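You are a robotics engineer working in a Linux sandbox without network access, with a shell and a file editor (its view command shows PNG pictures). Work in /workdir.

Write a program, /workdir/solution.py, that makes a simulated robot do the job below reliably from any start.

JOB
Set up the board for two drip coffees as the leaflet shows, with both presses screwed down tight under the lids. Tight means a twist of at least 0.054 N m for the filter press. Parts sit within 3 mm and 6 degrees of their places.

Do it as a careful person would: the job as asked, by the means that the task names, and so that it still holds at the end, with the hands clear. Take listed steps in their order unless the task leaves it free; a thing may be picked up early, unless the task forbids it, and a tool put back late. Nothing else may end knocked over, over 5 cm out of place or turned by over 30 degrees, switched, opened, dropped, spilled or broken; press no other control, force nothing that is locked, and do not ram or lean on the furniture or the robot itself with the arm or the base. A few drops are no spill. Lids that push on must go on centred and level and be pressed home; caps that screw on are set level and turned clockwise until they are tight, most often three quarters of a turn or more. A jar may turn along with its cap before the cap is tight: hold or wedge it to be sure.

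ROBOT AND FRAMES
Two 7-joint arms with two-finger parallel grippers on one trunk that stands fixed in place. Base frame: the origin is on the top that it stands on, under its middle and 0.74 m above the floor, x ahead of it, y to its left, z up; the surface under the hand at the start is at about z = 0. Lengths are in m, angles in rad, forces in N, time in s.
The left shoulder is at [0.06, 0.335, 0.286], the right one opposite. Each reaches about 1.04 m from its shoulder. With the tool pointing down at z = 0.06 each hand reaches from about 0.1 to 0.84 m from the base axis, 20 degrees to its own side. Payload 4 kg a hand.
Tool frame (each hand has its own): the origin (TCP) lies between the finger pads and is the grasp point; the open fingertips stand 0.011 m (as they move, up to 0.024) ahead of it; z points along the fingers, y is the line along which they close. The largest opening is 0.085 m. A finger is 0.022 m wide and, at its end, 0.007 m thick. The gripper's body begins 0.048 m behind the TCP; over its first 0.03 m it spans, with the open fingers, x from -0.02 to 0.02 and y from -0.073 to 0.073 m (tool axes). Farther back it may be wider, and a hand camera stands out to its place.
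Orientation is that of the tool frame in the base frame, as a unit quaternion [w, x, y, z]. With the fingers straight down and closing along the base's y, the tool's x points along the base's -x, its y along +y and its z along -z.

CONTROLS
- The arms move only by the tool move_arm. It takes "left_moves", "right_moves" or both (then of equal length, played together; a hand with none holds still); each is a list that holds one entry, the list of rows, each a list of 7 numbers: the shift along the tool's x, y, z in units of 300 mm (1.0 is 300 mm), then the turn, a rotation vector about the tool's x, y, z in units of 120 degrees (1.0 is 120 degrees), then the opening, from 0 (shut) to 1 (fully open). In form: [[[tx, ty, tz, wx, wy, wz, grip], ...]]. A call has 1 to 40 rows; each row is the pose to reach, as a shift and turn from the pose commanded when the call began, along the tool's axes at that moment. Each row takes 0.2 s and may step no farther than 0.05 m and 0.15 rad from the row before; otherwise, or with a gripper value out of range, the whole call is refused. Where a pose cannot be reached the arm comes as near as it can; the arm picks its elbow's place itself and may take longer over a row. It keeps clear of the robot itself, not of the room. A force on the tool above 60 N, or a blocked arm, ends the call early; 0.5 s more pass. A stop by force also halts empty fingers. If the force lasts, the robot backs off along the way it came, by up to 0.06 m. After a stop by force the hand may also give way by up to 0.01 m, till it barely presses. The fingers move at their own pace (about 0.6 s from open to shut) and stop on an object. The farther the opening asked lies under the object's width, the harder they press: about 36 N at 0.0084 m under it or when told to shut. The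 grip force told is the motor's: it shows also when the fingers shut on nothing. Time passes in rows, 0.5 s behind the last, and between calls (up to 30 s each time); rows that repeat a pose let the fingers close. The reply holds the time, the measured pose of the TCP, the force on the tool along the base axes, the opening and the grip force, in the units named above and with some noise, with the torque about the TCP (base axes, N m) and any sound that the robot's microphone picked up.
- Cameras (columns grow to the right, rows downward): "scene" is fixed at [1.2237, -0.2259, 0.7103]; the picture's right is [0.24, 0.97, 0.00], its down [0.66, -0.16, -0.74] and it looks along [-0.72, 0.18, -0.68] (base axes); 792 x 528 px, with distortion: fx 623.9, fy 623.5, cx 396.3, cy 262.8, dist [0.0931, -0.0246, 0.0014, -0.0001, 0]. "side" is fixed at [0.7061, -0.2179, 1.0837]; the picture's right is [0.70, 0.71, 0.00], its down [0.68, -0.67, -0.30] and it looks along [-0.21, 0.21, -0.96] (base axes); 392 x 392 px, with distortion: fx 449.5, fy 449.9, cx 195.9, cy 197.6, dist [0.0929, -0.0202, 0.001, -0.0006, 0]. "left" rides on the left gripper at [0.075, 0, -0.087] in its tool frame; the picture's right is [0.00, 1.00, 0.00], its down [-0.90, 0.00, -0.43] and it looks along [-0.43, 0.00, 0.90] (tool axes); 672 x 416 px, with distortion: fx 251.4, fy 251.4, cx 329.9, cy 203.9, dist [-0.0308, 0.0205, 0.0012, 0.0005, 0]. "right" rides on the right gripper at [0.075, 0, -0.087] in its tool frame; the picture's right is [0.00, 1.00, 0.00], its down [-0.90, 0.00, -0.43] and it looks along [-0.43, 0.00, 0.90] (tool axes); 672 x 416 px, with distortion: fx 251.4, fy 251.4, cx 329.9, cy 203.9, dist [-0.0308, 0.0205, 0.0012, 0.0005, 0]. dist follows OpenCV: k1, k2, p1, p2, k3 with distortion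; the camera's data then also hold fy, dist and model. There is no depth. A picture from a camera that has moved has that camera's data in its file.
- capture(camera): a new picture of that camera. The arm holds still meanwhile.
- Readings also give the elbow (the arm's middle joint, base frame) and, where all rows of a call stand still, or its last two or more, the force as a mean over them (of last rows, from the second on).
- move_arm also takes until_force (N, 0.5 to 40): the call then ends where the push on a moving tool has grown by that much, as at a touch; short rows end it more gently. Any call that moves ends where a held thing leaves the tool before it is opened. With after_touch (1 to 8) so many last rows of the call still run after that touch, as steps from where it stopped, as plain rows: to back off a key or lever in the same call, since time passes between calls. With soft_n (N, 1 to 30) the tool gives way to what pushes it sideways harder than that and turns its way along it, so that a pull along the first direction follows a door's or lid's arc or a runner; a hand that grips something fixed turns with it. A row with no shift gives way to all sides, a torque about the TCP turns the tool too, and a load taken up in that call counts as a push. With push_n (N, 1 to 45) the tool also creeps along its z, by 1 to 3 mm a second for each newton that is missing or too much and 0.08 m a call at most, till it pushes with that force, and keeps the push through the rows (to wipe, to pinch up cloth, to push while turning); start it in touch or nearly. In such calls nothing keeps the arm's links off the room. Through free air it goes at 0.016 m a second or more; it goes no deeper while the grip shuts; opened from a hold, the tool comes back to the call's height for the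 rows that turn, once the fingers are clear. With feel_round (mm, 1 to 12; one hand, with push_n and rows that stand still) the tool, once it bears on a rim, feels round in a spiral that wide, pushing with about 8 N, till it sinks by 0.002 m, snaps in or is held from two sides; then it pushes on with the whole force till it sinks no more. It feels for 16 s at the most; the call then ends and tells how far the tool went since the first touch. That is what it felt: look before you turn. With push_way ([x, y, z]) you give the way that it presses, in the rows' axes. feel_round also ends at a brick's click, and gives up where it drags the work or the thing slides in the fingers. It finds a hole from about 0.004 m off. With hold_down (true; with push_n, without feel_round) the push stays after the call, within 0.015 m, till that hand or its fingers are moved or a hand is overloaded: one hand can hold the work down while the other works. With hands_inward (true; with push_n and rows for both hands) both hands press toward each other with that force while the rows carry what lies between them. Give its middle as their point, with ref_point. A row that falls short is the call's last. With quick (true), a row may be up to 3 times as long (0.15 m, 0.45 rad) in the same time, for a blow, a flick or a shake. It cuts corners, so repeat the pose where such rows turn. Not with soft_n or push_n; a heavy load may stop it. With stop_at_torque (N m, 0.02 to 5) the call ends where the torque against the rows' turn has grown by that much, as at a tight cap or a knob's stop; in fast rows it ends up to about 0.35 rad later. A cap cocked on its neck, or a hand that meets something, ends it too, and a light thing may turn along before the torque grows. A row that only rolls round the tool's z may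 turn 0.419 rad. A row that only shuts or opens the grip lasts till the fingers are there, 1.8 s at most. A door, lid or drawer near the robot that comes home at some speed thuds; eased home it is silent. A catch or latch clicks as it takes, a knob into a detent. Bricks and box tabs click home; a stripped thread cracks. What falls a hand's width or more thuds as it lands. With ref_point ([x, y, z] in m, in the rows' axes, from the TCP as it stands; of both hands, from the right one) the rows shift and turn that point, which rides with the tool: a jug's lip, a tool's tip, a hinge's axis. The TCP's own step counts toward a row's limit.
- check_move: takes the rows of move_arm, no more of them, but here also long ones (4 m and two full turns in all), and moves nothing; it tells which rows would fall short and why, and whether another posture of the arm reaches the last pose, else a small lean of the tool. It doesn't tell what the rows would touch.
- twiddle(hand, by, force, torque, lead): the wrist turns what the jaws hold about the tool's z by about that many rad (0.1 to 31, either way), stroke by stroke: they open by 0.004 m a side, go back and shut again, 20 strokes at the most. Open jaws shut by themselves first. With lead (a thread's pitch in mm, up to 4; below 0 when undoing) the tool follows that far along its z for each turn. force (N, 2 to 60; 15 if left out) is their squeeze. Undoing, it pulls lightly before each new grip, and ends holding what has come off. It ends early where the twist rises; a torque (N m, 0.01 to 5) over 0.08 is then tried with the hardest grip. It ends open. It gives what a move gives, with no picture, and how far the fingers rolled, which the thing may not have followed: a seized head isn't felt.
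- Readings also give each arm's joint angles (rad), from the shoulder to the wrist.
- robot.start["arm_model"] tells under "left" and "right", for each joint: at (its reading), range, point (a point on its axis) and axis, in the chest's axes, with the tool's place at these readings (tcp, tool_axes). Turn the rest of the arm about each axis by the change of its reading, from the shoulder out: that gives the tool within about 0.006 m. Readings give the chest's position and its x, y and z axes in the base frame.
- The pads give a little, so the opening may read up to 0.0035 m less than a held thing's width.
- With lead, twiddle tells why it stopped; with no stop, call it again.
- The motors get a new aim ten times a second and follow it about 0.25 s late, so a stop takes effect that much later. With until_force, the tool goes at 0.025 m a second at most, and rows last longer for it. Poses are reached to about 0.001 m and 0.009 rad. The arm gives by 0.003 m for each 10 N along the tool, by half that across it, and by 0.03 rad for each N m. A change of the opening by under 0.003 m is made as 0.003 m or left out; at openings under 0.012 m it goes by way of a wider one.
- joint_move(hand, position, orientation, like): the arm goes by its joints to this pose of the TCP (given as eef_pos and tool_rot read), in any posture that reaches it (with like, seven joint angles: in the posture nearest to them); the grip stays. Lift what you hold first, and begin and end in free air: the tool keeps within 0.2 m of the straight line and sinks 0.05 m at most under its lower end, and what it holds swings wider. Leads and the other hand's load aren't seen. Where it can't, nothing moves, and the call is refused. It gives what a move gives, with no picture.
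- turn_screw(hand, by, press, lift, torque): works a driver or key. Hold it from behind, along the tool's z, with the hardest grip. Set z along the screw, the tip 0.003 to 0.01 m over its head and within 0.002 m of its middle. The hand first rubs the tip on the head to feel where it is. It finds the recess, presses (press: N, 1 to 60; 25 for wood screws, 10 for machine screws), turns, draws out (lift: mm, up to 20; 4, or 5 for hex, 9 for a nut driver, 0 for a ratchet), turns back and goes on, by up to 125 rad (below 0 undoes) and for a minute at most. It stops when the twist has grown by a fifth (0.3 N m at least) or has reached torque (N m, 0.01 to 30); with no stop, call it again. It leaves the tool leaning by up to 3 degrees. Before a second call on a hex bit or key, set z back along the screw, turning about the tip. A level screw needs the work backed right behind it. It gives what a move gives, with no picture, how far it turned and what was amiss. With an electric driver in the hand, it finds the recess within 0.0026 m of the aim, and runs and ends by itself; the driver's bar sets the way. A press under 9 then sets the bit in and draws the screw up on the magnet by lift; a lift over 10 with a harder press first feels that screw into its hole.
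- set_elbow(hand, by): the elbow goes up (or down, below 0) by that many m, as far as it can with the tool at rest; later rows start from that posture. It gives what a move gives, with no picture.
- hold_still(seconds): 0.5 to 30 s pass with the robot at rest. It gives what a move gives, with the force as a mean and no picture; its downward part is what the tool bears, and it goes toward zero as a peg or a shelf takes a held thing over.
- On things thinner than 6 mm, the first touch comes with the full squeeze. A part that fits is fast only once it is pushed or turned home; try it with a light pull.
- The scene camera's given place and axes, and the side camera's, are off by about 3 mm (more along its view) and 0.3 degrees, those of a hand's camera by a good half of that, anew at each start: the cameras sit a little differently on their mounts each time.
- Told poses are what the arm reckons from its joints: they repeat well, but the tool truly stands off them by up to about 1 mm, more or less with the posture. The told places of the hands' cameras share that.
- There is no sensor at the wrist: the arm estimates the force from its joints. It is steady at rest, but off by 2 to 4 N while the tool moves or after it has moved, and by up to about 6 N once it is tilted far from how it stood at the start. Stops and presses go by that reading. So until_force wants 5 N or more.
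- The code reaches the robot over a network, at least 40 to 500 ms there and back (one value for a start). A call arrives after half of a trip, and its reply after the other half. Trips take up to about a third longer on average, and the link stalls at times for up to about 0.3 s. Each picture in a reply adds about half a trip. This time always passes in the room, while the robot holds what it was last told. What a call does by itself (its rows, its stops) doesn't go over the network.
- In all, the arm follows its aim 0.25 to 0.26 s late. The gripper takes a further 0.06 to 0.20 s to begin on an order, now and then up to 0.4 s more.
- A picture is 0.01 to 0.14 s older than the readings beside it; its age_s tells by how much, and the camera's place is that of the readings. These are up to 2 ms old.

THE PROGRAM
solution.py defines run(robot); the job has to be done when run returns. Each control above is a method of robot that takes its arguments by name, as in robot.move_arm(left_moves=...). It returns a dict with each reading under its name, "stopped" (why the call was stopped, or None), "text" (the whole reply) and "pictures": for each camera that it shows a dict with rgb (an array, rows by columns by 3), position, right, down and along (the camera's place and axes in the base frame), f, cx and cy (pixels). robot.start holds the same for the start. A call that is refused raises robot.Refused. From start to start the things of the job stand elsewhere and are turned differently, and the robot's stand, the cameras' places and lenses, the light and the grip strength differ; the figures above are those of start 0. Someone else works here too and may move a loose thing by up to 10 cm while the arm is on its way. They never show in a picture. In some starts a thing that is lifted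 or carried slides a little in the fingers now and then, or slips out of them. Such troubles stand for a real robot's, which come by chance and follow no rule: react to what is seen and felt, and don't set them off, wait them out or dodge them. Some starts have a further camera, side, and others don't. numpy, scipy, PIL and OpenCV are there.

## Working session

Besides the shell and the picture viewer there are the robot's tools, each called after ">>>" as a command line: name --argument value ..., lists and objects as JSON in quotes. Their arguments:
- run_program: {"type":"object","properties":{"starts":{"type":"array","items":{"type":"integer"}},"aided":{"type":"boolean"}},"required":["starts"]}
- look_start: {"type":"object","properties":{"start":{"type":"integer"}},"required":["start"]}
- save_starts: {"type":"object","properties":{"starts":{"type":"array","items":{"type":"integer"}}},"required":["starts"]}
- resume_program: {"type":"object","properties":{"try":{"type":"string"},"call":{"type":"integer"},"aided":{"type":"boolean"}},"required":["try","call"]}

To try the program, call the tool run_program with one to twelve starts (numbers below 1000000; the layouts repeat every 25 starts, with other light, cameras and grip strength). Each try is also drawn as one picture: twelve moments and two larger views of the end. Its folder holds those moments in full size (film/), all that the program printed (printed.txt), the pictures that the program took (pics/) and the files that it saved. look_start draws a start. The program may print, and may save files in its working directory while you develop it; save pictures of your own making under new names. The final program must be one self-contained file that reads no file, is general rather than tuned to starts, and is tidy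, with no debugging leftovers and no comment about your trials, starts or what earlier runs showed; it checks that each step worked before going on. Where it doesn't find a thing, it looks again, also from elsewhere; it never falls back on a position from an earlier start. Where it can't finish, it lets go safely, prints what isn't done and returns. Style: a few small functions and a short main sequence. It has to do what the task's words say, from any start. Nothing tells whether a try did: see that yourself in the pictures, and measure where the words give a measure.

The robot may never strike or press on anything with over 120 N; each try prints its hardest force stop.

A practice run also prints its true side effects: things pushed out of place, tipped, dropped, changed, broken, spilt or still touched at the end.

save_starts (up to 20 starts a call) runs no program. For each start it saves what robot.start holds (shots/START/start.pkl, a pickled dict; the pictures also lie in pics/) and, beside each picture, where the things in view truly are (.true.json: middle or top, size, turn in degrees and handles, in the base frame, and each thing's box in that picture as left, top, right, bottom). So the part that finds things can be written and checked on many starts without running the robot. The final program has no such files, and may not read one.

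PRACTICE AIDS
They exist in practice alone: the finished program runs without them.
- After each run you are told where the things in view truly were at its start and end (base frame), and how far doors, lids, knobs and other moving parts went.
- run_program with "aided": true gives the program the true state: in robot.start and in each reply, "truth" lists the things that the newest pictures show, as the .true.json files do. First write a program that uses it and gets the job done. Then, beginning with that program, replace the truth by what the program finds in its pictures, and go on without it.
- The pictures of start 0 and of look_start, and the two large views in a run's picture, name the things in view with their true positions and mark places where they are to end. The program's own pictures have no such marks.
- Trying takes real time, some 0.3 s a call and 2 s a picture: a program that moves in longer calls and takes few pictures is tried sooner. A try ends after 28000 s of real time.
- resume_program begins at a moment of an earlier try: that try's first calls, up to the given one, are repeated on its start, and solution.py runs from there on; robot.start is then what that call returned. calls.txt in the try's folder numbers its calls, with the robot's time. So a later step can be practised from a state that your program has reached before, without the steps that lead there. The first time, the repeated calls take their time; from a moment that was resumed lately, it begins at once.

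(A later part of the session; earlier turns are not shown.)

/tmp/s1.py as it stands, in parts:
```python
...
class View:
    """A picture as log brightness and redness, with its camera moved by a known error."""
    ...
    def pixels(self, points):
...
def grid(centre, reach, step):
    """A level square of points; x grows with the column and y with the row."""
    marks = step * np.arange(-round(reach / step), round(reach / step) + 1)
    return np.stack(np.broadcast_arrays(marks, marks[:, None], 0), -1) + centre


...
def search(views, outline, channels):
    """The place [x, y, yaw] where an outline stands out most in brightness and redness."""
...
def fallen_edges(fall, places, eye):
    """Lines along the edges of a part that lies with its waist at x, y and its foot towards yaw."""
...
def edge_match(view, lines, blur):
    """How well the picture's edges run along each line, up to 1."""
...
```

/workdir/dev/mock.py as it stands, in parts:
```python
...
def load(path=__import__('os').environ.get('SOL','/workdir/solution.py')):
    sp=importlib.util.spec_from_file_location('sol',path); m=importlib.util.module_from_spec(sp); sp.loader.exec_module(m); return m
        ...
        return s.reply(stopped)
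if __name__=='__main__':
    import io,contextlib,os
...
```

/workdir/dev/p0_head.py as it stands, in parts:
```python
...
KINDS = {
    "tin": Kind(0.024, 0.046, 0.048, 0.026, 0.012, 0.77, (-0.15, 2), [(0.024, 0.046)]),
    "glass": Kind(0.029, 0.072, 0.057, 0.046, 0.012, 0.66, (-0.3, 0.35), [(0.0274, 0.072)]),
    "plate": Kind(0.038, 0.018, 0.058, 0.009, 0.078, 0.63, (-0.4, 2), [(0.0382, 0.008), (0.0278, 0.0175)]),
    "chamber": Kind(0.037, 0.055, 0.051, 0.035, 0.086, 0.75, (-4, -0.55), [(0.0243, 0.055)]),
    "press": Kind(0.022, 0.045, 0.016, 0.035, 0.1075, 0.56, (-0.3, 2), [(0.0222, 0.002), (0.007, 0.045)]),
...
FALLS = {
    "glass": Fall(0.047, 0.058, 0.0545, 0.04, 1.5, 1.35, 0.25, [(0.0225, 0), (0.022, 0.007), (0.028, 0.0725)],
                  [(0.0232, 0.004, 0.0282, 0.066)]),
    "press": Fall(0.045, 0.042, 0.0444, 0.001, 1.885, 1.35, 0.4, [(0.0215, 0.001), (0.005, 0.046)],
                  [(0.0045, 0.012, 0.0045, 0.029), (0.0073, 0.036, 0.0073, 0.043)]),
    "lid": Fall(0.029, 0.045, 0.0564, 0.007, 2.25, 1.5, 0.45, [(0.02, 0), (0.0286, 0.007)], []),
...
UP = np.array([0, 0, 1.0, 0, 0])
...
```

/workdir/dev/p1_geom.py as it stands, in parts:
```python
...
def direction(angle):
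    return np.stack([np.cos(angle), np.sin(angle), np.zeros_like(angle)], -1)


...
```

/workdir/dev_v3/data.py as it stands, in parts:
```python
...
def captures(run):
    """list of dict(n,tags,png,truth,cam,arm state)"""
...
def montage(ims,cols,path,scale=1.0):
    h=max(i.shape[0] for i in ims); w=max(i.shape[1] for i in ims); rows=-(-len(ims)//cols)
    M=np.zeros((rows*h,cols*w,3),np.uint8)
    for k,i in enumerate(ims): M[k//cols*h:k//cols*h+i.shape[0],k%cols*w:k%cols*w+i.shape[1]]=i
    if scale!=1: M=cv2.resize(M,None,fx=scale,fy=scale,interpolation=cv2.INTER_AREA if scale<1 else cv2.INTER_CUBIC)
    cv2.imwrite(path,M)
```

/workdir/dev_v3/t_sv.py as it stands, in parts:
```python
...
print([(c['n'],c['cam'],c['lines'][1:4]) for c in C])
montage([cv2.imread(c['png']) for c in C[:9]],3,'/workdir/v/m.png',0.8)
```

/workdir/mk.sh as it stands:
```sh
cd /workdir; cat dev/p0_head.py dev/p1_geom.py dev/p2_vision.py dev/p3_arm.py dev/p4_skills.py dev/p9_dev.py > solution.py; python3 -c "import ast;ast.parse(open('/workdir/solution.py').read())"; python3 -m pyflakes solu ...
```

```bash
cd /workdir; cat dev/data.py | head -60; ls runs/028_start30 | head -20; ls runs/028_start30/pics | wc -l; python3 - <<'E'
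import pickle,numpy as np
for s in (27,30,32,35,38):
    L=pickle.load(open(f'runs/028_start{s}/log.pkl','rb'))
    last={}
    for e in L:
        for t in e['reply'].get('truth',[]): last[t['name']]=(e['n'],t['centre'],t['yaw'],t['tilt'])
    print(s)
    for k,v in last.items(): print('  ',k,v)
E
```

```text
import pickle,glob,os,sys,numpy as np,cv2
sys.path.insert(0,'/workdir/dev')
from vis import load
def captures(run):
    """list of dict(n,tags,png,truth,cam,arm state)"""
    L=pickle.load(open(f'/workdir/runs/{run}/log.pkl','rb')); out=[]; st={}
    F=sorted((f for f in glob.glob(f'/workdir/runs/{run}/pics/*.png') if not os.path.basename(f).startswith('000')),key=lambda f:int(os.path.basename(f).split('_')[0]))
    for e in L:
        r=e['reply']
        if 'left_eef_pos' in r: st=r
        if e['name']=='capture':
            cam=e['kw']['camera']
            if len(out)>=len(F): break
            f=F[len(out)]; assert cam in f,(f,e['n'])
            out.append(dict(n=e['n'],tags=[t.split(':')[0] for t in e['tags']],lines=e['tags'],png=f,truth=r.get('truth',[]),cam=cam,state=st))
    return out
RUNS=['019_start0']+[f'022_start{i}' for i in (1,2,3,5,7,8,9,12,15,17,18,21)]
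def montage(ims,cols,path,scale=1.0):
    h=max(i.shape[0] for i in ims); w=max(i.shape[1] for i in ims); rows=-(-len(ims)//cols)
    M=np.zeros((rows*h,cols*w,3),np.uint8)
    for k,i in enumerate(ims): M[k//cols*h:k//cols*h+i.shape[0],k%cols*w:k%cols*w+i.shape[1]]=i
    if scale!=1: M=cv2.resize(M,None,fx=scale,fy=scale,interpolation=cv2.INTER_AREA if scale<1 else cv2.INTER_CUBIC)
    cv2.imwrite(path,M)
calls.txt
film
film.png
full.txt
log.pkl
pics
printed.txt
solution.py
252
27
   coffee serving board (394, [0.5, 0.065, 0.01], -180.0, 0)
   coffee glass (394, [0.528, -0.082, 0.026], -136.0, 86)
   drip plate (394, [0.262, 0.044, 0.009], -91.0, 0)
   filter chamber (394, [0.315, -0.084, 0.028], -146.0, 0)
   filter lid (394, [0.151, -0.107, 0.017], -109.0, 0)
   condensed milk tin (394, [0.687, 0.185, 0.023], -138.0, 0)
   filter press (394, [0.286, -0.237, 0.023], 45.0, 0)
   drip coffee leaflet (377, [0.572, -0.298, 0.133], -174.0, 0)
30
   coffee serving board (589, [0.503, -0.044, 0.01], -1.0, 0)
   coffee glass (589, [0.738, 0.104, 0.036], -157.0, 0)
   drip plate (589, [0.753, -0.209, 0.009], 87.0, 0)
   filter chamber (589, [0.983, -0.137, 0.028], -148.0, 0)
   filter lid (589, [0.887, 0.092, 0.017], -66.0, 0)
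   condensed milk tin (589, [0.393, -0.21, 0.023], 10.0, 0)
   filter press (589, [0.598, -0.181, 0.023], 130.0, 0)
   drip coffee leaflet (589, [0.441, 0.318, 0.133], 2.0, 0)
32
   coffee serving board (433, [0.409, 0.097, 0.01], -172.0, 0)
   coffee glass (433, [0.451, -0.044, 0.036], -33.0, 0)
   drip plate (433, [0.193, -0.101, 0.009], 92.0, 0)
   filter chamber (433, [-0.077, -0.123, 0.028], -111.0, 0)
   filter lid (433, [0.489, 0.234, 0.017], 161.0, 0)
   condensed milk tin (433, [0.757, -0.062, 0.023], -95.0, 0)
   filter press (433, [0.343, -0.043, 0.023], 47.0, 0)
   drip coffee leaflet (402, [0.426, -0.279, 0.133], -180.0, 0)
35
   coffee serving board (323, [0.567, -0.094, 0.01], -6.0, 0)
   coffee glass (323, [0.533, 0.038, 0.036], 91.0, 0)
   drip plate (323, [0.735, -0.272, 0.009], -178.0, 0)
   filter chamber (323, [0.757, 0.025, 0.028], -22.0, 0)
   filter lid (323, [0.862, 0.05, 0.017], 152.0, 0)
   condensed milk tin (323, [0.199, 0.137, 0.023], 128.0, 0)
   filter press (323, [0.61, 0.021, 0.023], -39.0, 0)
   drip coffee leaflet (323, [0.51, 0.304, 0.133], 7.0, 0)
38
   coffee serving board (376, [0.548, 0.052, 0.01], 176.0, 0)
   coffee glass (376, [0.457, -0.047, 0.026], -115.0, 86)
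   drip plate (376, [0.314, 0.11, 0.009], 60.0, 0)
   filter chamber (376, [0.319, -0.034, 0.028], 74.0, 0)
   filter lid (376, [0.195, -0.113, 0.017], -87.0, 0)
   condensed milk tin (376, [0.411, -0.131, 0.023], -138.0, 0)
   filter press (376, [0.198, 0.04, 0.023], -152.0, 0)
   drip coffee leaflet (360, [0.637, -0.282, 0.133], 178.0, 0)
```

```bash
cd /workdir; for s in 27 32 38; do echo "== $s"; grep -n "leant\|stopped in\|struck\|hit" runs/028_start$s/full.txt | cut -c1-420 | head; grep -n -m1 "hardest press" runs/028_start$s/full.txt | cut -c1-500; done
```

```text
== 27
13:261 420.7 ['go:620', 'hop:707', 'travel:716'] ['the right upper arm leant on something, up to 44 N', 'hardest press of base, trunk or arm so far: 44 N', 'stops so far: 1', 'stopped in row 5 (right hand): the arm was blocked (upper arm on something outside); the commanded pose is now the measured one']
16:268 429.1 ['go:620', 'hop:707', 'travel:716'] ['the right upper arm leant on something, up to 37 N', 'hardest press of base, trunk or arm so far: 44 N', 'stops so far: 2', 'stopped in row 6 (right hand): the arm was blocked (upper arm on something outside); the commanded pose is now the measured one']
13:261 420.7 ['go:620', 'hop:707', 'travel:716'] ['the right upper arm leant on something, up to 44 N', 'hardest press of base, trunk or arm so far: 44 N', 'stops so far: 1', 'stopped in row 5 (right hand): the arm was blocked (upper arm on something outside); the commanded pose is now the measured one']
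== 32
17:316 594.3 ['go:620', 'hop:707', 'travel:716'] ['the right upper arm leant on something, up to 50 N', 'hardest press of base, trunk or arm so far: 46 N', 'stops so far: 1', 'stopped in row 8 (right hand): the arm was blocked (upper arm on something outside); the commanded pose is now the measured one']
18:317 595.4 ['go:620', 'follow:694', 'travel:719'] ['the right upper arm leant on something, up to 36 N', 'hardest press of base, trunk or arm so far: 46 N', 'stops so far: 1']
19:318 599.4 ['follow:697', 'travel:719', 'overlook:756'] ['the right upper arm leant on something, up to 24 N', 'hardest press of base, trunk or arm so far: 46 N', 'stops so far: 1']
35:347 647.1 ['go:620', 'hop:707', 'travel:716'] ['the right upper arm leant on something, up to 29 N', 'hardest press of base, trunk or arm so far: 46 N', 'stops so far: 2', 'stopped in row 4 (right hand): the arm was blocked (upper arm on something outside); the commanded pose is now the measured one']
36:348 650.6 ['follow:697', 'travel:719', 'overlook:756'] ['the right upper arm leant on something, up to 11 N', 'hardest press of base, trunk or arm so far: 46 N', 'stops so far: 2']
17:316 594.3 ['go:620', 'hop:707', 'travel:716'] ['the right upper arm leant on something, up to 50 N', 'hardest press of base, trunk or arm so far: 46 N', 'stops so far: 1', 'stopped in row 8 (right hand): the arm was blocked (upper arm on something outside); the commanded pose is now the measured one']
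== 38
15:276 521.4 ['go:620', 'hop:707', 'travel:716'] ['the right upper arm leant on something, up to 40 N', 'stops so far: 1', 'stopped in row 6 (right hand): the arm was blocked (upper arm on something outside); the commanded pose is now the measured one']
16:277 522.7 ['go:620', 'follow:694', 'travel:719'] ['the right upper arm leant on something, up to 20 N', 'stops so far: 2', 'stopped in row 1 (right hand): the arm was blocked; the commanded pose is now the measured one']
17:278 524.3 ['go:620', 'follow:694', 'travel:719'] ['the right upper arm leant on something, up to 66 N', 'hardest press of base, trunk or arm so far: 66 N', 'stops so far: 3', 'stopped in row 1 (right hand): the arm was blocked (upper arm on something outside); the commanded pose is now the measured one']
18:279 527.8 ['follow:697', 'travel:719', 'overlook:756'] ['the right upper arm leant on something, up to 15 N', 'hardest press of base, trunk or arm so far: 66 N', 'stops so far: 3']
17:278 524.3 ['go:620', 'follow:694', 'travel:719'] ['the right upper arm leant on something, up to 66 N', 'hardest press of base, trunk or arm so far: 66 N', 'stops so far: 3', 'stopped in row 1 (right hand): the arm was blocked (upper arm on something outside); the commanded pose is now the measured one']
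```

```bash
cd /workdir; python3 dev/lg.py 028_start27 254 270 -q | cut -c1-260; python3 dev/lg.py 028_start38 270 280 -q | cut -c1-260;  python3 dev/lg.py 028_start32 310 319 -q | cut -c1-260; python3 - <<'E'
import pickle
for s,ns in ((27,(260,261,267,268)),(38,(275,276,277,278)),(32,(315,316))):
    L=pickle.load(open(f'/workdir/runs/028_start{s}/log.pkl','rb'))
    for e in L:
        if e['n'] in ns and 'right_elbow' in e['reply']: print(s,e['n'],e['reply']['right_elbow'])
E
```

```text
254     joint_move swing follow travel overlook exami 
255 415.2 follow travel overlook examine r [ 0.5244 -0.0838  0.1483] h-26.5 t25.7 r0.0 F [0.3, 0.2, 0.6] w 0.0853 0.0 q [ 0.76  0.57  0.06  1.74  0.58  0.74 -1.59]  
257     capture look overlook examine survey _run glass:[0.528, -0.082, 0.026],-136.0,86
258 417.9 hop travel overlook examine r [ 0.5248 -0.11    0.1481] h25.4 t25.8 r0.2 F [1.0, -0.8, 0.8] w 0.0853 0.1 q [ 0.15  0.47 -0.39  2.    0.66  0.31 -0.61]  
260     capture look overlook examine survey _run glass:[0.528, -0.082, 0.026],-136.0,86
261 420.7 hop travel overlook examine r [ 0.5324 -0.1144  0.1507] h48.1 t25.5 r0.7 F [0.8, -1.3, -1.0] w 0.0853 0.1 q [-0.24  0.6  -0.78  1.92  0.57  0.4  -0.  ]  STOP
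262 423.4 hop travel overlook examine r [ 0.481  -0.0584  0.148 ] h-21.6 t26.6 r0.2 F [0.6, -1.1, -0.6] w 0.0853 0.0 q [ 0.98  0.54  0.22  1.83  0.53  0.67 -1.58]  
264     capture look overlook examine survey _run 
265 426.1 hop travel overlook examine r [ 0.4825 -0.0856  0.1479] h30.4 t26.3 r0.8 F [1.3, -0.5, 0.1] w 0.0853 0.0 q [ 0.31  0.41 -0.29  2.09  0.61  0.24 -0.58]  
267     capture look overlook examine survey _run 
268 429.1 hop travel overlook examine r [ 0.4946 -0.091   0.1507] h59.8 t25.4 r1.5 F [0.4, -1.2, -0.7] w 0.0853 0.1 q [-0.24  0.59 -0.82  1.97  0.49  0.39  0.22]  STOP
269 429.9 follow travel overlook examine r [ 0.4937 -0.0906  0.18  ] h59.7 t25.4 r1.5 F [0.5, -0.7, -0.3] w 0.0853 0.0 q [-0.29  0.55 -0.9   1.93  0.44  0.48  0.25]  
270     joint_move swing follow travel overlook exami 
270 514.0 follow travel overlook examine r [ 0.4484 -0.0597  0.1482] h-19.6 t25.7 r0.1 F [-2.2, -0.7, -0.5] w 0.0852 0.1 q [ 0.91  0.49  0.05  1.91  0.65  0.69 -1.71]  
272     capture look overlook examine survey _run glass:[0.457, -0.047, 0.026],-115.0,86
273 517.6 hop travel overlook examine r [ 0.4511 -0.0861  0.1484] h31.8 t25.9 r0.1 F [-1.7, 1.1, 0.2] w 0.0852 0.1 q [ 0.26  0.38 -0.38  2.16  0.72  0.22 -0.7 ]  
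275     capture look overlook examine survey _run 
276 521.4 hop travel overlook examine r [ 0.4616 -0.0925  0.15  ] h57.3 t25.7 r0.7 F [-1.4, 0.8, 0.9] w 0.0852 0.0 q [-0.26  0.54 -0.87  2.08  0.58  0.34  0.04]  STOP
277 522.7 follow travel rest travel r [ 0.4605 -0.0911  0.172 ] h57.2 t25.6 r0.7 F [-1.3, 0.4, 1.3] w 0.0852 0.0 q [-0.32  0.52 -0.95  2.05  0.54  0.41  0.07]  STOP
278 524.3 follow travel overlook examine r [ 0.4556 -0.0835  0.1786] h58.5 t25.6 r0.6 F [-1.5, -1.2, 1.0] w 0.0852 0.1 q [-0.32  0.51 -0.98  2.04  0.52  0.44  0.08]  STOP
279     joint_move swing follow travel overlook exami 
280     joint_move swing follow travel overlook exami 
310 587.9 follow travel overlook examine r [ 0.5831 -0.0218  0.1494] h-23.2 t26.0 r-0.0 F [-1.3, 0.8, 2.6] w 0.0853 0.1 q [ 0.76  0.72  0.04  1.44  0.52  0.85 -1.46]  
312     capture look overlook examine survey _run 
313 591.2 hop travel overlook examine r [ 0.5844 -0.0489  0.1481] h28.3 t25.7 r0.0 F [-1.5, 0.2, 0.9] w 0.0853 0.0 q [ 0.22  0.62 -0.42  1.72  0.59  0.44 -0.5 ]  
315     capture look overlook examine survey _run 
316 594.3 hop travel overlook examine r [ 0.5962 -0.0516  0.1554] h66.0 t26.1 r1.1 F [-1.6, -1.1, 0.8] w 0.0853 0.0 q [-0.21  0.85 -0.94  1.56  0.6   0.68  0.34]  STOP
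317 595.4 follow travel overlook examine r [ 0.595  -0.0491  0.1792] h66.5 t25.9 r0.8 F [-0.7, 0.0, 1.2] w 0.0853 0.0 q [-0.21  0.83 -0.97  1.52  0.57  0.74  0.36]  
318     joint_move swing follow travel overlook exami 
319     joint_move swing follow travel overlook exami 
27 261 [0.286, -0.392, 0.6361]
27 268 [0.2811, -0.3912, 0.6388]
38 276 [0.2639, -0.3921, 0.6491]
38 277 [0.2508, -0.4012, 0.6538]
38 278 [0.249, -0.4012, 0.6549]
32 316 [0.365, -0.4021, 0.5661]
```

View /workdir/runs/028_start38/film.png

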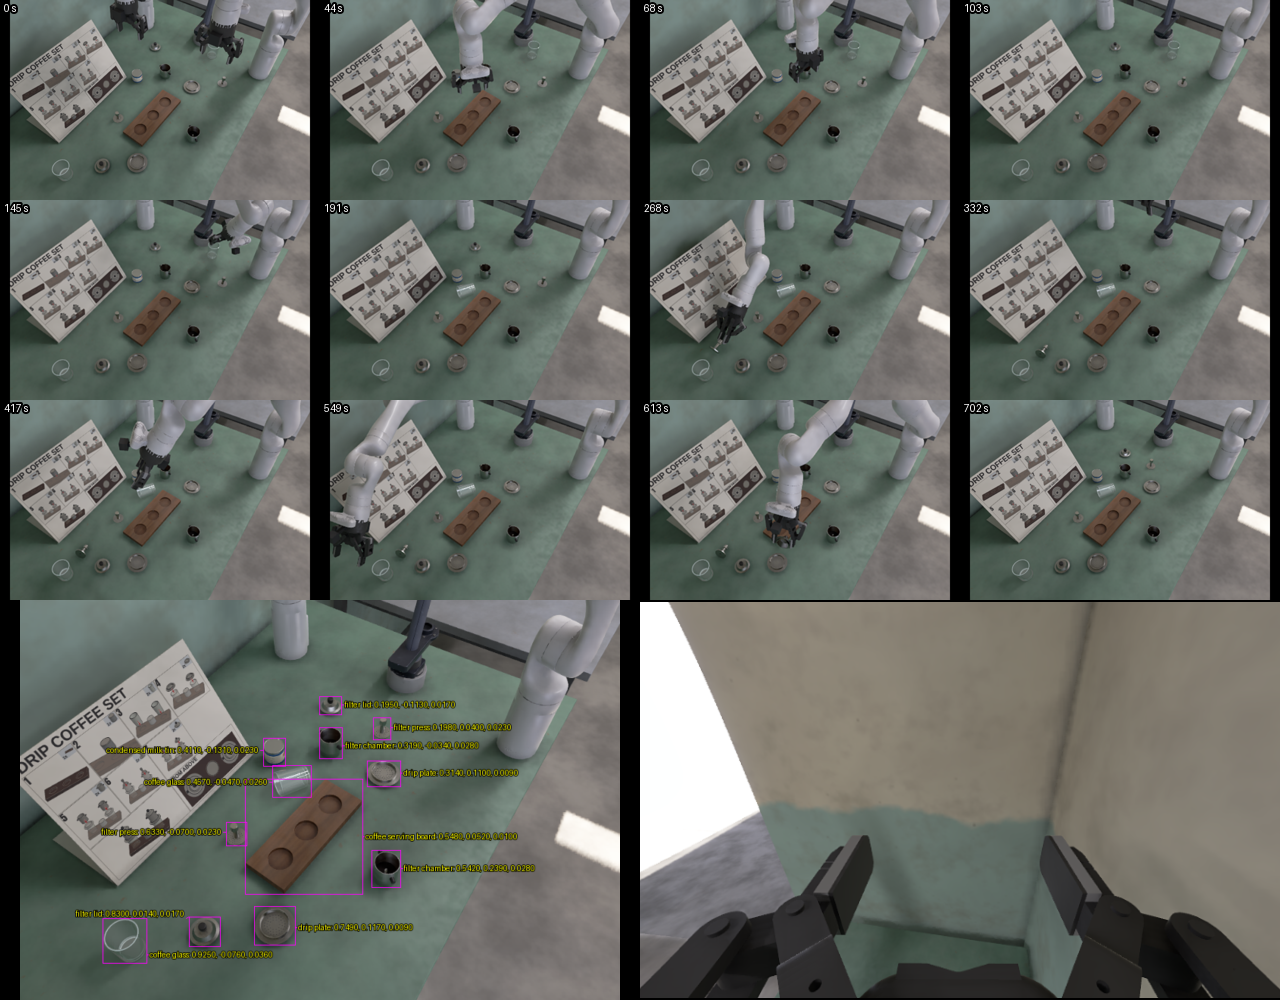

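```bash
cd /workdir; grep -l "leant" runs/02[2-7]*/full.txt runs/02[2-7]*/printed.txt 2>/dev/null; python3 - <<'E'
import pickle,glob,numpy as np,collections
D=collections.defaultdict(list)
for f in sorted(glob.glob('/workdir/runs/02[68]_*/log.pkl')):
    for e in pickle.load(open(f,'rb')):
        if e['side']:
            h=e['side'][0]; tags=[t.split(':')[0] for t in e['tags'] if t.split(':')[0] not in('move','go')]
            D[tuple(tags[:3])].append(abs(e['reply'][h+'_joint angles'][2]))
for k,v in sorted(D.items(),key=lambda kv:-max(kv[1]))[:25]: print(k,len(v),np.percentile(v,[50,90,99,100]).round(2))
L=pickle.load(open('/workdir/runs/028_start30/log.pkl','rb'))
prev=None
for e in L:
    g=[(t['centre'],t['tilt']) for t in e['reply'].get('truth',[]) if 'glass' in t['name'] and t['centre'][0]<0.6]
    if g and g!=prev: print(e['n'],e['tags'][:3],g); prev=g
E
```

```text
('follow', 'travel', 'rest') 112 [0.05 1.   1.47 1.55]
('hop', 'travel', 'look_down') 451 [0.16 0.79 1.41 1.5 ]
('turned_along', 'turn_knob', 'screw_down') 294 [0.55 1.08 1.4  1.5 ]
('grip', 'reach_knob', 'turn_knob') 42 [0.23 0.95 1.42 1.5 ]
('grip', 'reach_knob', 'tighten') 22 [0.58 1.2  1.41 1.46]
('twist', 'turn_knob', 'screw_down') 884 [0.4  0.93 1.3  1.45]
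('grip', 'turn_knob', 'screw_down') 588 [0.41 0.94 1.27 1.45]
('follow', 'travel', 'overlook') 107 [0.04 0.86 1.36 1.41]
('hop', 'travel', 'overlook') 106 [0.41 1.12 1.35 1.39]
('turned_along', 'tighten', 'screw_down') 22 [0.7  1.21 1.36 1.38]
('twist', 'tighten', 'screw_down') 148 [0.44 0.95 1.28 1.34]
('hop', 'travel', 'reach_knob') 316 [0.23 0.8  1.23 1.31]
('reach_knob', 'turn_knob', 'screw_down') 294 [0.21 0.74 1.18 1.25]
('topple', '_run', 'run') 84 [0.1 0.8 1.2 1.2]
('turn_knob', 'screw_down', 'install') 294 [0.22 0.71 1.13 1.19]
('hop', 'travel', 'topple') 6 [0.82 1.13 1.18 1.19]
('follow', 'travel', 'approach') 280 [0.02 0.07 0.67 1.13]
('grip', 'topple', '_run') 28 [0.11 0.72 1.07 1.08]
('reach_knob', 'tighten', 'screw_down') 22 [0.43 0.87 1.03 1.04]
('hop', 'travel', 'set_aside') 11 [0.23 0.64 0.97 1.01]
('put_down', 'set_aside', 'stand_up') 120 [0.02 0.56 0.91 0.99]
('hop', 'travel', 'approach') 91 [0.12 0.62 0.98 0.98]
('grip', 'approach', 'right_all') 31 [0.09 0.67 0.98 0.98]
('grip', 'put_down', 'set_aside') 75 [0.02 0.06 0.68 0.84]
('grip', 'overlook', 'survey') 34 [0.03 0.2  0.65 0.78]
1 ['swing:628', 'unfold:729', '_run:1308'] [([0.3, -0.197, 0.036], 0)]
81 ['grip:636', 'pick:897', 'topple:1279'] [([0.299, -0.197, 0.036], 1)]
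82 ['move:607', 'go:620', 'pick:906'] [([0.299, -0.196, 0.127], 1)]
83 ['move:607', 'go:620', 'hop:707'] [([0.283, -0.12, 0.12], 87)]
85 ['move:607', 'go:620', 'topple:1286'] [([0.283, -0.12, 0.048], 87)]
86 ['move:607', 'topple:1286', '_run:1308'] [([0.283, -0.12, 0.027], 87)]
87 ['grip:636', 'topple:1286', '_run:1308'] [([0.283, -0.125, 0.026], 86)]
354 ['grip:636', 'pick:897', 'stand_up:979'] [([0.282, -0.122, 0.026], 86)]
355 ['move:607', 'go:620', 'pick:906'] [([0.282, -0.122, 0.116], 86)]
356 ['move:607', 'go:620', 'follow:694'] [([0.282, -0.122, 0.229], 86)]
357 ['swing:628', 'follow:697', 'travel:719'] [([0.393, -0.022, 0.156], 124)]
358 ['swing:628', 'follow:697', 'travel:719'] [([0.444, 0.116, 0.225], 163)]
359 ['move:607', 'go:620', 'follow:700'] [([0.444, 0.117, 0.126], 163)]
361 ['move:607', 'put_down:927', 'set_aside:961'] [([0.444, 0.116, 0.078], 163)]
362 ['move:607', 'put_down:928', 'set_aside:961'] [([0.444, 0.116, 0.057], 163)]
363 ['move:607', 'put_down:929', 'set_aside:961'] [([0.444, 0.116, 0.043], 163)]
364 ['move:607', 'put_down:936', 'set_aside:961'] [([0.444, 0.117, 0.043], 163)]
365 ['grip:636', 'put_down:937', 'set_aside:961'] [([0.437, 0.112, 0.036], 180)]
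```

View /workdir/runs/028_start30/film.png

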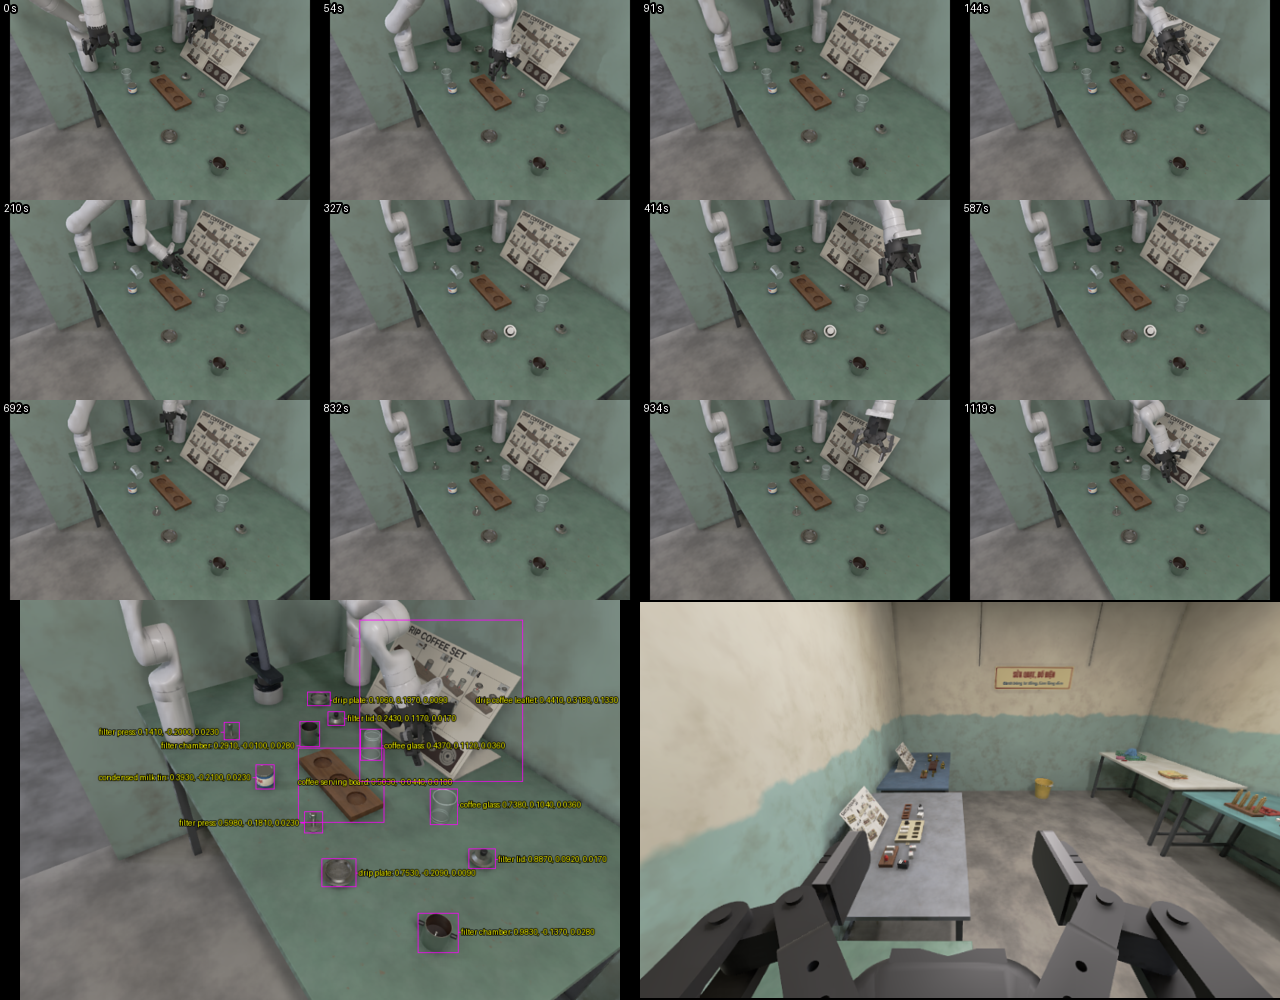

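```bash
cd /workdir; python3 - <<'E'
import pickle,glob,numpy as np,collections
from scipy.spatial.transform import Rotation as R
for f in sorted(glob.glob('/workdir/runs/02[4-8]_*/log.pkl')):
    L=pickle.load(open(f,'rb')); leaf=None
    for e in L:
        for t in e['reply'].get('truth',[]):
            if 'leaflet' in t['name']: leaf=t
        if leaf: break
    if not leaf: continue
    yaw=np.radians(leaf['yaw']); n=np.array([-np.sin(yaw),np.cos(yaw)]); c=np.array(leaf['centre'][:2])
    best=(-9,); off=(0,)
    for e in L:
        r=e['reply']
        for h in ('left','right'):
            if h+'_elbow' in r:
                el=np.array(r[h+'_elbow']); sh=np.array([0.06,0.33 if h=='left' else -0.33])
                d=(el[:2]-c)@n
                tags=[t.split(':')[0] for t in e['tags'] if t.split(':')[0] not in('move','go')][:3]
                if d>best[0]: best=(round(d,3),h,el.round(2).tolist(),tags,r[h+'_joint angles'][2])
                w=np.array(r[h+'_eef_pos'])-0.3095*R.from_quat(np.roll(r[h+'_tool_rot'],-1)).as_matrix()[:,2]
                u=w[:2]-sh; u/=np.linalg.norm(u); o=abs(np.cross(u,el[:2]-sh))
                if o>off[0]: off=(round(o,3),h,tags[-1])
    print(f.split('/')[-2],leaf['yaw'],best,off)
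E
```

```text
025_start0 6.0 (np.float64(0.09), 'left', [0.05, 0.35, 0.71], ['swing', 'follow', 'travel'], -0.026) (np.float64(0.165), 'right', 'screw_down')
025_start1 -1.0 (np.float64(0.077), 'left', [0.06, 0.38, 0.7], ['swing', 'follow', 'travel'], -0.026) (np.float64(0.151), 'right', 'screw_down')
025_start2 -174.0 (np.float64(-0.013), 'right', [0.06, -0.34, 0.71], ['swing', 'follow', 'travel'], -0.106) (np.float64(0.153), 'left', 'screw_down')
025_start3 -179.0 (np.float64(0.057), 'right', [0.04, -0.39, 0.7], ['swing', 'follow', 'travel'], 0.012) (np.float64(0.175), 'left', 'screw_down')
026_start10 7.0 (np.float64(0.088), 'left', [0.06, 0.34, 0.71], ['swing', 'follow', 'travel'], 0.417) (np.float64(0.207), 'right', 'travel')
026_start12 175.0 (np.float64(0.151), 'right', [0.04, -0.4, 0.7], ['swing', 'follow', 'travel'], -0.045) (np.float64(0.17), 'left', 'screw_down')
026_start15 -134.0 (np.float64(-0.157), 'right', [0.06, -0.39, 0.7], ['swing', 'follow', 'travel'], -0.038) (np.float64(0.081), 'right', 'persist')
026_start17 -87.0 (np.float64(-0.271), 'left', [0.32, 0.41, 0.6], ['put_down', 'set_aside', 'fetch'], 0.021) (np.float64(0.186), 'left', 'screw_down')
026_start18 -91.0 (np.float64(-0.31), 'left', [0.26, 0.07, 0.55], ['swing', 'follow', 'travel'], -0.056) (np.float64(0.068), 'right', 'travel')
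026_start21 -87.0 (np.float64(-0.215), 'left', [0.36, 0.32, 0.59], ['grip', 'pick', 'fetch'], -0.005) (np.float64(0.145), 'right', 'screw_down')
026_start22 -8.0 (np.float64(-0.031), 'left', [0.06, 0.34, 0.71], ['swing', 'follow', 'travel'], -0.04) (np.float64(0.194), 'right', 'screw_down')
026_start4 -1.0 (np.float64(0.064), 'left', [0.04, 0.38, 0.7], ['swing', 'follow', 'travel'], -0.044) (np.float64(0.209), 'right', 'screw_down')
026_start6 0.0 (np.float64(0.07), 'left', [0.05, 0.37, 0.71], ['swing', 'follow', 'travel'], -0.066) (np.float64(0.213), 'right', 'run')
026_start7 -180.0 (np.float64(0.117), 'right', [0.04, -0.4, 0.7], ['swing', 'follow', 'travel'], -0.003) (np.float64(0.202), 'left', 'screw_down')
026_start8 -178.0 (np.float64(0.059), 'right', [0.05, -0.39, 0.7], ['swing', 'follow', 'travel'], 0.017) (np.float64(0.093), 'left', 'travel')
026_start9 -174.0 (np.float64(0.04), 'right', [0.02, -0.39, 0.7], ['swing', 'follow', 'travel'], -0.024) (np.float64(0.137), 'right', 'screw_down')
027_start25 6.0 (np.float64(0.122), 'left', [0.04, 0.38, 0.7], ['swing', 'follow', 'travel'], -0.03) (np.float64(0.135), 'right', 'run')
027_start30 2.0 (np.float64(0.085), 'left', [0.02, 0.39, 0.7], ['swing', 'follow', 'travel'], -0.028) (np.float64(0.232), 'right', 'travel')
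027_start31 0.0 (np.float64(0.066), 'left', [0.05, 0.37, 0.7], ['swing', 'follow', 'travel'], -0.115) (np.float64(0.157), 'right', 'travel')
027_start34 -174.0 (np.float64(0.054), 'right', [0.04, -0.4, 0.7], ['swing', 'follow', 'travel'], 0.002) (np.float64(0.071), 'right', 'run')
027_start35 7.0 (np.float64(0.106), 'left', [0.06, 0.35, 0.71], ['swing', 'follow', 'travel'], -0.169) (np.float64(0.143), 'right', 'travel')
027_start36 0.0 (np.float64(0.059), 'left', [0.05, 0.37, 0.7], ['grip', 'overlook', 'survey'], -0.038) (np.float64(0.176), 'right', '_run_code')
027_start38 178.0 (np.float64(0.125), 'right', [0.04, -0.39, 0.7], ['swing', 'follow', 'travel'], -0.03) (np.float64(0.07), 'left', 'travel')
027_start42 -87.0 (np.float64(-0.247), 'left', [0.35, 0.32, 0.59], ['run', '<module>', '_run_code'], 0.03) (np.float64(0.056), 'left', 'run')
028_start25 6.0 (np.float64(0.123), 'left', [0.05, 0.38, 0.7], ['swing', 'follow', 'travel'], -0.005) (np.float64(0.251), 'right', 'rest')
028_start27 -174.0 (np.float64(0.068), 'right', [0.26, -0.4, 0.65], ['follow', 'travel', 'overlook'], -0.899) (np.float64(0.231), 'right', 'overlook')
028_start30 2.0 (np.float64(0.083), 'left', [0.02, 0.39, 0.7], ['swing', 'follow', 'travel'], -0.054) (np.float64(0.267), 'left', 'run')
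028_start32 -180.0 (np.float64(0.124), 'right', [0.36, -0.4, 0.57], ['follow', 'travel', 'overlook'], -0.974) (np.float64(0.231), 'right', 'overlook')
028_start34 -174.0 (np.float64(0.057), 'right', [0.07, -0.4, 0.7], ['swing', 'follow', 'travel'], -0.061) (np.float64(0.214), 'left', 'overlook')
028_start35 7.0 (np.float64(0.103), 'left', [0.06, 0.35, 0.71], ['swing', 'follow', 'travel'], -0.094) (np.float64(0.21), 'left', '_run')
028_start36 0.0 (np.float64(0.061), 'left', [0.06, 0.37, 0.71], ['swing', 'follow', 'travel'], -0.141) (np.float64(0.192), 'right', 'overlook')
028_start38 178.0 (np.float64(0.136), 'right', [0.04, -0.4, 0.7], ['swing', 'follow', 'travel'], -0.052) (np.float64(0.204), 'right', 'overlook')
028_start40 -134.0 (np.float64(-0.01), 'right', [0.34, -0.32, 0.6], ['pick', 'stand_up', 'right_all'], -0.072) (np.float64(0.204), 'left', 'overlook')
028_start43 -91.0 (np.float64(-0.177), 'left', [0.4, 0.17, 0.48], ['grip', 'topple', '_run'], -0.103) (np.float64(0.164), 'left', 'overlook')<stdin>:21: DeprecationWarning: Arrays of 2-dimensional vectors are deprecated. Use arrays of 3-dimensional vectors instead. (deprecated in NumPy 2.0)
```

```bash
cd /workdir; sh mk.sh; cat dev/vis.py | head -20; cat > dev/t_g1.py <<'E'
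import sys; sys.path.insert(0,'/workdir/dev'); sys.path.insert(0,'/workdir')
from data import *; import solution as S, re
def mounts(run):
    m=re.search(r'marks \d+ \S+ \[(.*)\]',open(f'/workdir/runs/{run}/full.txt').read()); return np.array(m.group(1).split(),float)/1000
def groups(kind):
    for s in (25,27,30,32,34,35,36,38,40,43):
        run=f'028_start{s}'; C=[c for c in captures(run) if 'examine' in c['tags']]
        G={}
        for c in C:
            p=load(c['png']); v=S.View(p)
            for t in c['truth']:
                if kind in t['name'] and 30<t['tilt']<170:
                    px=v.pixels(np.array(t['centre']))
                    if abs(px[0]-330)<60 and abs(px[1]-204)<60 and np.linalg.norm(v.position-t['centre'])<0.3: G.setdefault(tuple(np.round(t['centre'],2)),[]).append((c,p,t))
        for g in G.values(): yield s,g[:3]
if __name__=='__main__':
    ims=[]
    for s,g in groups(sys.argv[1]):
        print(s,len(g),g[0][2])
        for k in range(3):
            if k>=len(g): ims.append(np.zeros((10,10,3),np.uint8)); continue
            c,p,t=g[k]; px=S.View(p).pixels(np.array(t['centre'])).round().astype(int)
            im=cv2.resize(p['rgb'][px[1]-55:px[1]+55,px[0]-55:px[0]+55,::-1],None,fx=2,fy=2,interpolation=cv2.INTER_CUBIC)
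            cv2.putText(im,str(s),(3,15),0,0.5,(0,255,255)); ims.append(im)
    montage(ims,6,'/workdir/v/m.png')
E
python3 dev/t_g1.py glass
```

```text
import numpy as np, cv2, json, pickle
def load(png):
    c=json.load(open(png[:-4]+'.json'))
    c={k:(np.array(v,float) if isinstance(v,list) else v) for k,v in c.items()}
    c['rgb']=cv2.imread(png)[:,:,::-1].copy(); return c
def project(c,P):
    d=np.asarray(P,float)-c['position']; z=d@c['along']; x=d@c['right']/z; y=d@c['down']/z
    k1,k2,p1,p2,k3=c['dist']; r=x*x+y*y; f=1+r*(k1+r*(k2+r*k3))
    return np.stack([c['cx']+c['f']*(x*f+2*p1*x*y+p2*(r+2*x*x)),c['cy']+c['fy']*(y*f+p1*(r+2*y*y)+2*p2*x*y)],-1)
def side(c,o,ez,sc=8,W=45,z0=-8,z1=80):
    v=o-c['position']; ex=np.cross(v,ez); ex/=np.linalg.norm(ex)
    X,Z=np.meshgrid(np.arange(-W*sc,W*sc)/sc/1000,np.arange(z1*sc,z0*sc,-1)/sc/1000)
    uv=project(c,o+X[...,None]*ex+Z[...,None]*ez).astype(np.float32)
    im=cv2.remap(c['rgb'],uv[...,0],uv[...,1],cv2.INTER_CUBIC)[:,:,::-1].copy()
    g=im.copy()
    for x in range(-40,41,10): cv2.line(g,((x+W)*sc,0),((x+W)*sc,im.shape[0]),(0,255,255),1); cv2.putText(im,str(x),((x+W)*sc,12),0,0.45,(0,0,255))
    for z in range(0,z1,10): cv2.line(g,(0,(z1-z)*sc),(im.shape[1],(z1-z)*sc),(0,255,255),1); cv2.putText(im,str(z),(0,(z1-z)*sc),0,0.45,(0,0,255))
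    return cv2.addWeighted(im,0.7,g,0.3,0)
def ortho(c,xy,z,yaw=0,sc=5,W=60,H=60,grid=10):
    X,Y=np.meshgrid(np.arange(-W*sc,W*sc)/sc/1000,np.arange(H*sc,-H*sc,-1)/sc/1000)
25 3 {'name': 'coffee glass', 'centre': [0.141, -0.022, 0.026], 'size': [0.058, 0.058, 0.072], 'yaw': 57.0, 'tilt': 86, 'foot_top_z': [-0.016, 0.069]}
27 3 {'name': 'coffee glass', 'centre': [0.528, -0.082, 0.026], 'size': [0.058, 0.058, 0.072], 'yaw': -136.0, 'tilt': 86, 'foot_top_z': [-0.017, 0.069]}
30 3 {'name': 'coffee glass', 'centre': [0.283, -0.125, 0.026], 'size': [0.058, 0.058, 0.072], 'yaw': 89.0, 'tilt': 86, 'foot_top_z': [-0.011, 0.064]}
32 3 {'name': 'coffee glass', 'centre': [0.178, 0.124, 0.026], 'size': [0.058, 0.058, 0.072], 'yaw': 69.0, 'tilt': 86, 'foot_top_z': [-0.011, 0.064]}
35 3 {'name': 'coffee glass', 'centre': [0.324, -0.162, 0.026], 'size': [0.058, 0.058, 0.072], 'yaw': -45.0, 'tilt': 86, 'foot_top_z': [-0.012, 0.065]}
36 3 {'name': 'coffee glass', 'centre': [0.801, 0.065, 0.026], 'size': [0.058, 0.058, 0.072], 'yaw': 129.0, 'tilt': 86, 'foot_top_z': [-0.012, 0.065]}
38 2 {'name': 'coffee glass', 'centre': [0.457, -0.047, 0.026], 'size': [0.058, 0.058, 0.072], 'yaw': -115.0, 'tilt': 86, 'foot_top_z': [-0.016, 0.069]}
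40 3 {'name': 'coffee glass', 'centre': [0.14, -0.251, 0.026], 'size': [0.058, 0.058, 0.072], 'yaw': -89.0, 'tilt': 86, 'foot_top_z': [-0.011, 0.064]}
43 3 {'name': 'coffee glass', 'centre': [0.159, -0.135, 0.026], 'size': [0.058, 0.058, 0.072], 'yaw': 49.0, 'tilt': 86, 'foot_top_z': [-0.016, 0.069]}
```

View /workdir/v/m.png

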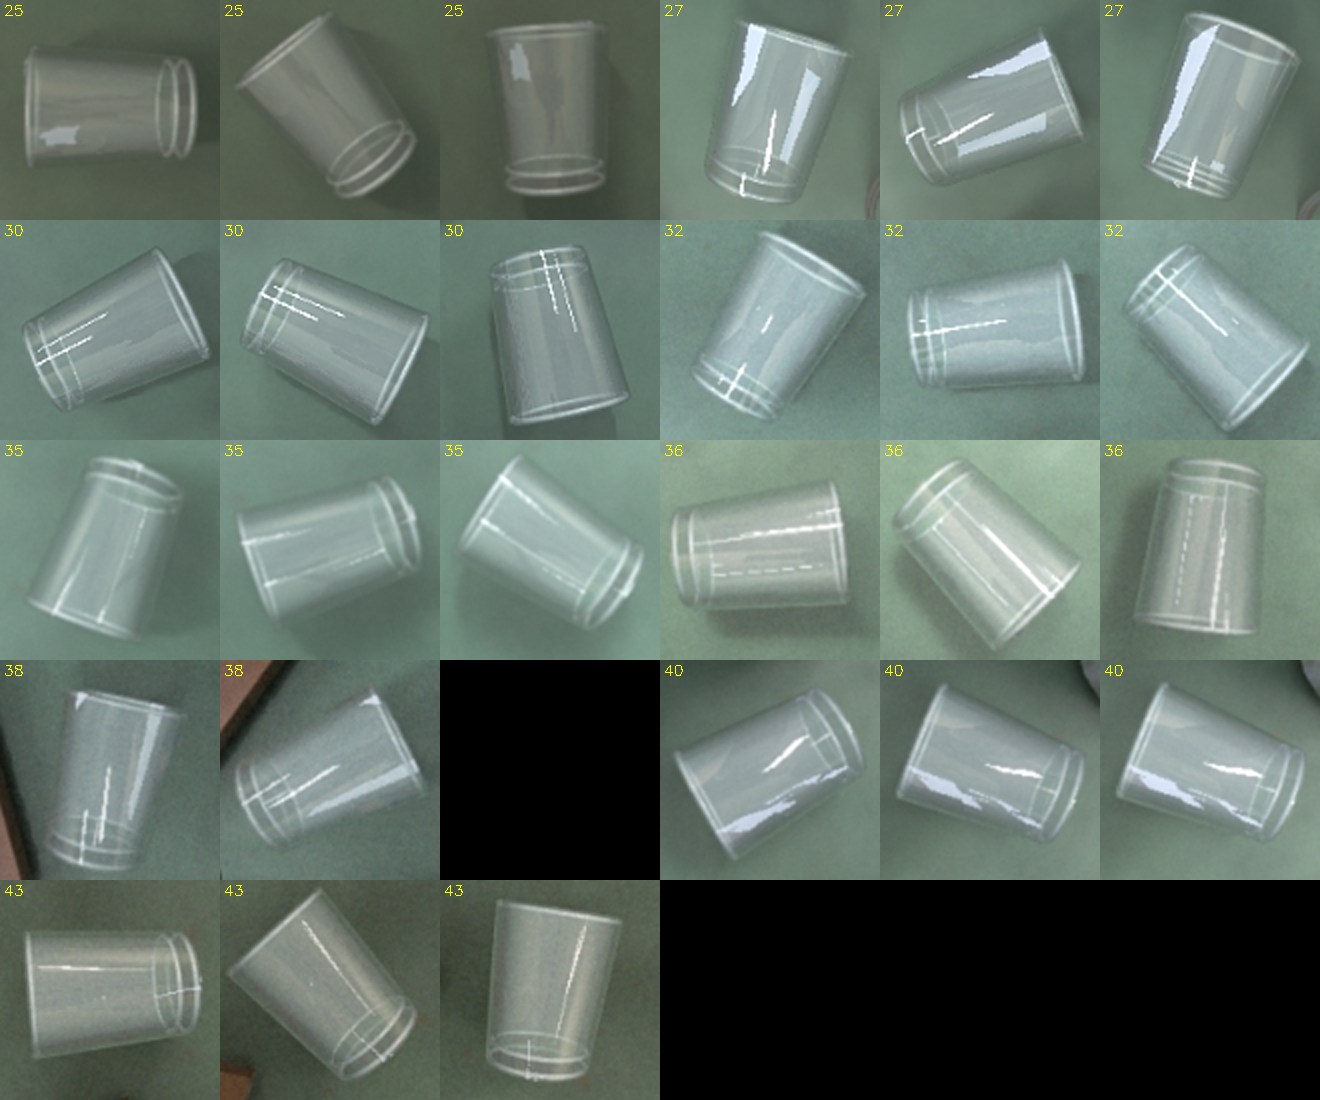

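```bash
cd /workdir; cat > dev/t_g2.py <<'E'
from t_g1 import *
import builtins
def fit(views,name,spot,yaws):
    fall=S.FALLS[name]; yaws=np.asarray(yaws)[:,None,None]
    places=(S.grid(spot,0.024,0.006)+S.direction(yaws)*(S.KINDS[name].height/2-fall.waist)+yaws[...,None]*S.UP[:3])
    steps=np.mgrid[-1:2,-1:2,-30:31:30].reshape(3,-1).T
    for gap in 0.006*0.7**np.arange(7):
        places=np.unique(places.reshape(-1,3),axis=0)
        m=np.mean([S.edge_match(v,S.fallen_edges(fall,places,v.position),max(500*gap,0.7)) for v in views],0)
        sc=0.7*m.mean(1)+0.3*m.min(1); best=places[np.argsort(-sc)[:100]]; places=best[:,None]+steps*gap/3
    return best[0],sc.max(),m[sc.argmax()]
if __name__=='__main__':
    ims=[]; name=sys.argv[1]
    for s,g in groups(name):
        views=[S.View(p) for c,p,t in g]; spot=np.array(g[0][2]['centre'])*[1,1,0]
        b,sc,m=fit(views,name,spot,np.arange(0,6.28,0.26))
        b2,sc2,m2=fit(views,name,spot,b[2]+np.pi+np.array([-.2,0,.2]))
        print(s,b.round(3),round(sc,2),m.round(2),'flip',round(sc2,2),m2.round(2))
        for v in views[:2]:
            px=v.pixels(np.array(g[0][2]['centre'])).round().astype(int)
            im=cv2.resize(v.picture['rgb'][px[1]-55:px[1]+55,px[0]-55:px[0]+55,::-1],None,fx=3,fy=3,interpolation=cv2.INTER_CUBIC)
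            for l in v.pixels(S.fallen_edges(S.FALLS[name],b[None],v.position))[0]:
                for q in l: cv2.circle(im,tuple(((q-px+55+0.5)*3).astype(int).tolist()),1,(0,0,255),-1)
            cv2.putText(im,str(s),(3,15),0,0.5,(0,255,255)); ims.append(im)
    montage(ims[:16],4,'/workdir/v/m.png')
E
cd dev; python3 t_g2.py glass
```

```text
25 [ 0.144 -0.027  2.461] 0.39 [0.67 0.51 0.56 0.24 0.29] flip 0.25 [0.21 0.53 0.34 0.17 0.17]
27 [ 0.53  -0.087  2.374] 0.34 [0.4  0.22 0.66 0.29 0.42] flip 0.26 [0.34 0.2  0.17 0.69 0.14]
30 [ 0.286 -0.121  3.232] 0.32 [0.41 0.2  0.32 0.59 0.31] flip 0.32 [0.43 0.17 0.37 0.43 0.57]
32 [0.183 0.12  3.088] 0.36 [0.45 0.25 0.55 0.32 0.46] flip 0.3 [0.48 0.18 0.41 0.52 0.18]
35 [ 0.327 -0.159  3.974] 0.36 [0.55 0.33 0.4  0.35 0.3 ] flip 0.24 [0.25 0.35 0.29 0.2  0.2 ]
36 [0.799 0.068 0.445] 0.3 [0.37 0.21 0.37 0.39 0.4 ] flip 0.24 [0.21 0.27 0.21 0.38 0.21]
38 [ 0.459 -0.049  2.629] 0.26 [0.22 0.16 0.6  0.24 0.32] flip 0.22 [0.42 0.2  0.15 0.4  0.13]
40 [ 0.144 -0.252  2.906] 0.38 [0.48 0.35 0.56 0.48 0.28] flip 0.29 [0.32 0.48 0.25 0.24 0.26]
43 [ 0.164 -0.139  2.531] 0.48 [0.4  0.35 0.82 0.57 0.51] flip 0.31 [0.38 0.26 0.26 0.28 0.46]
```

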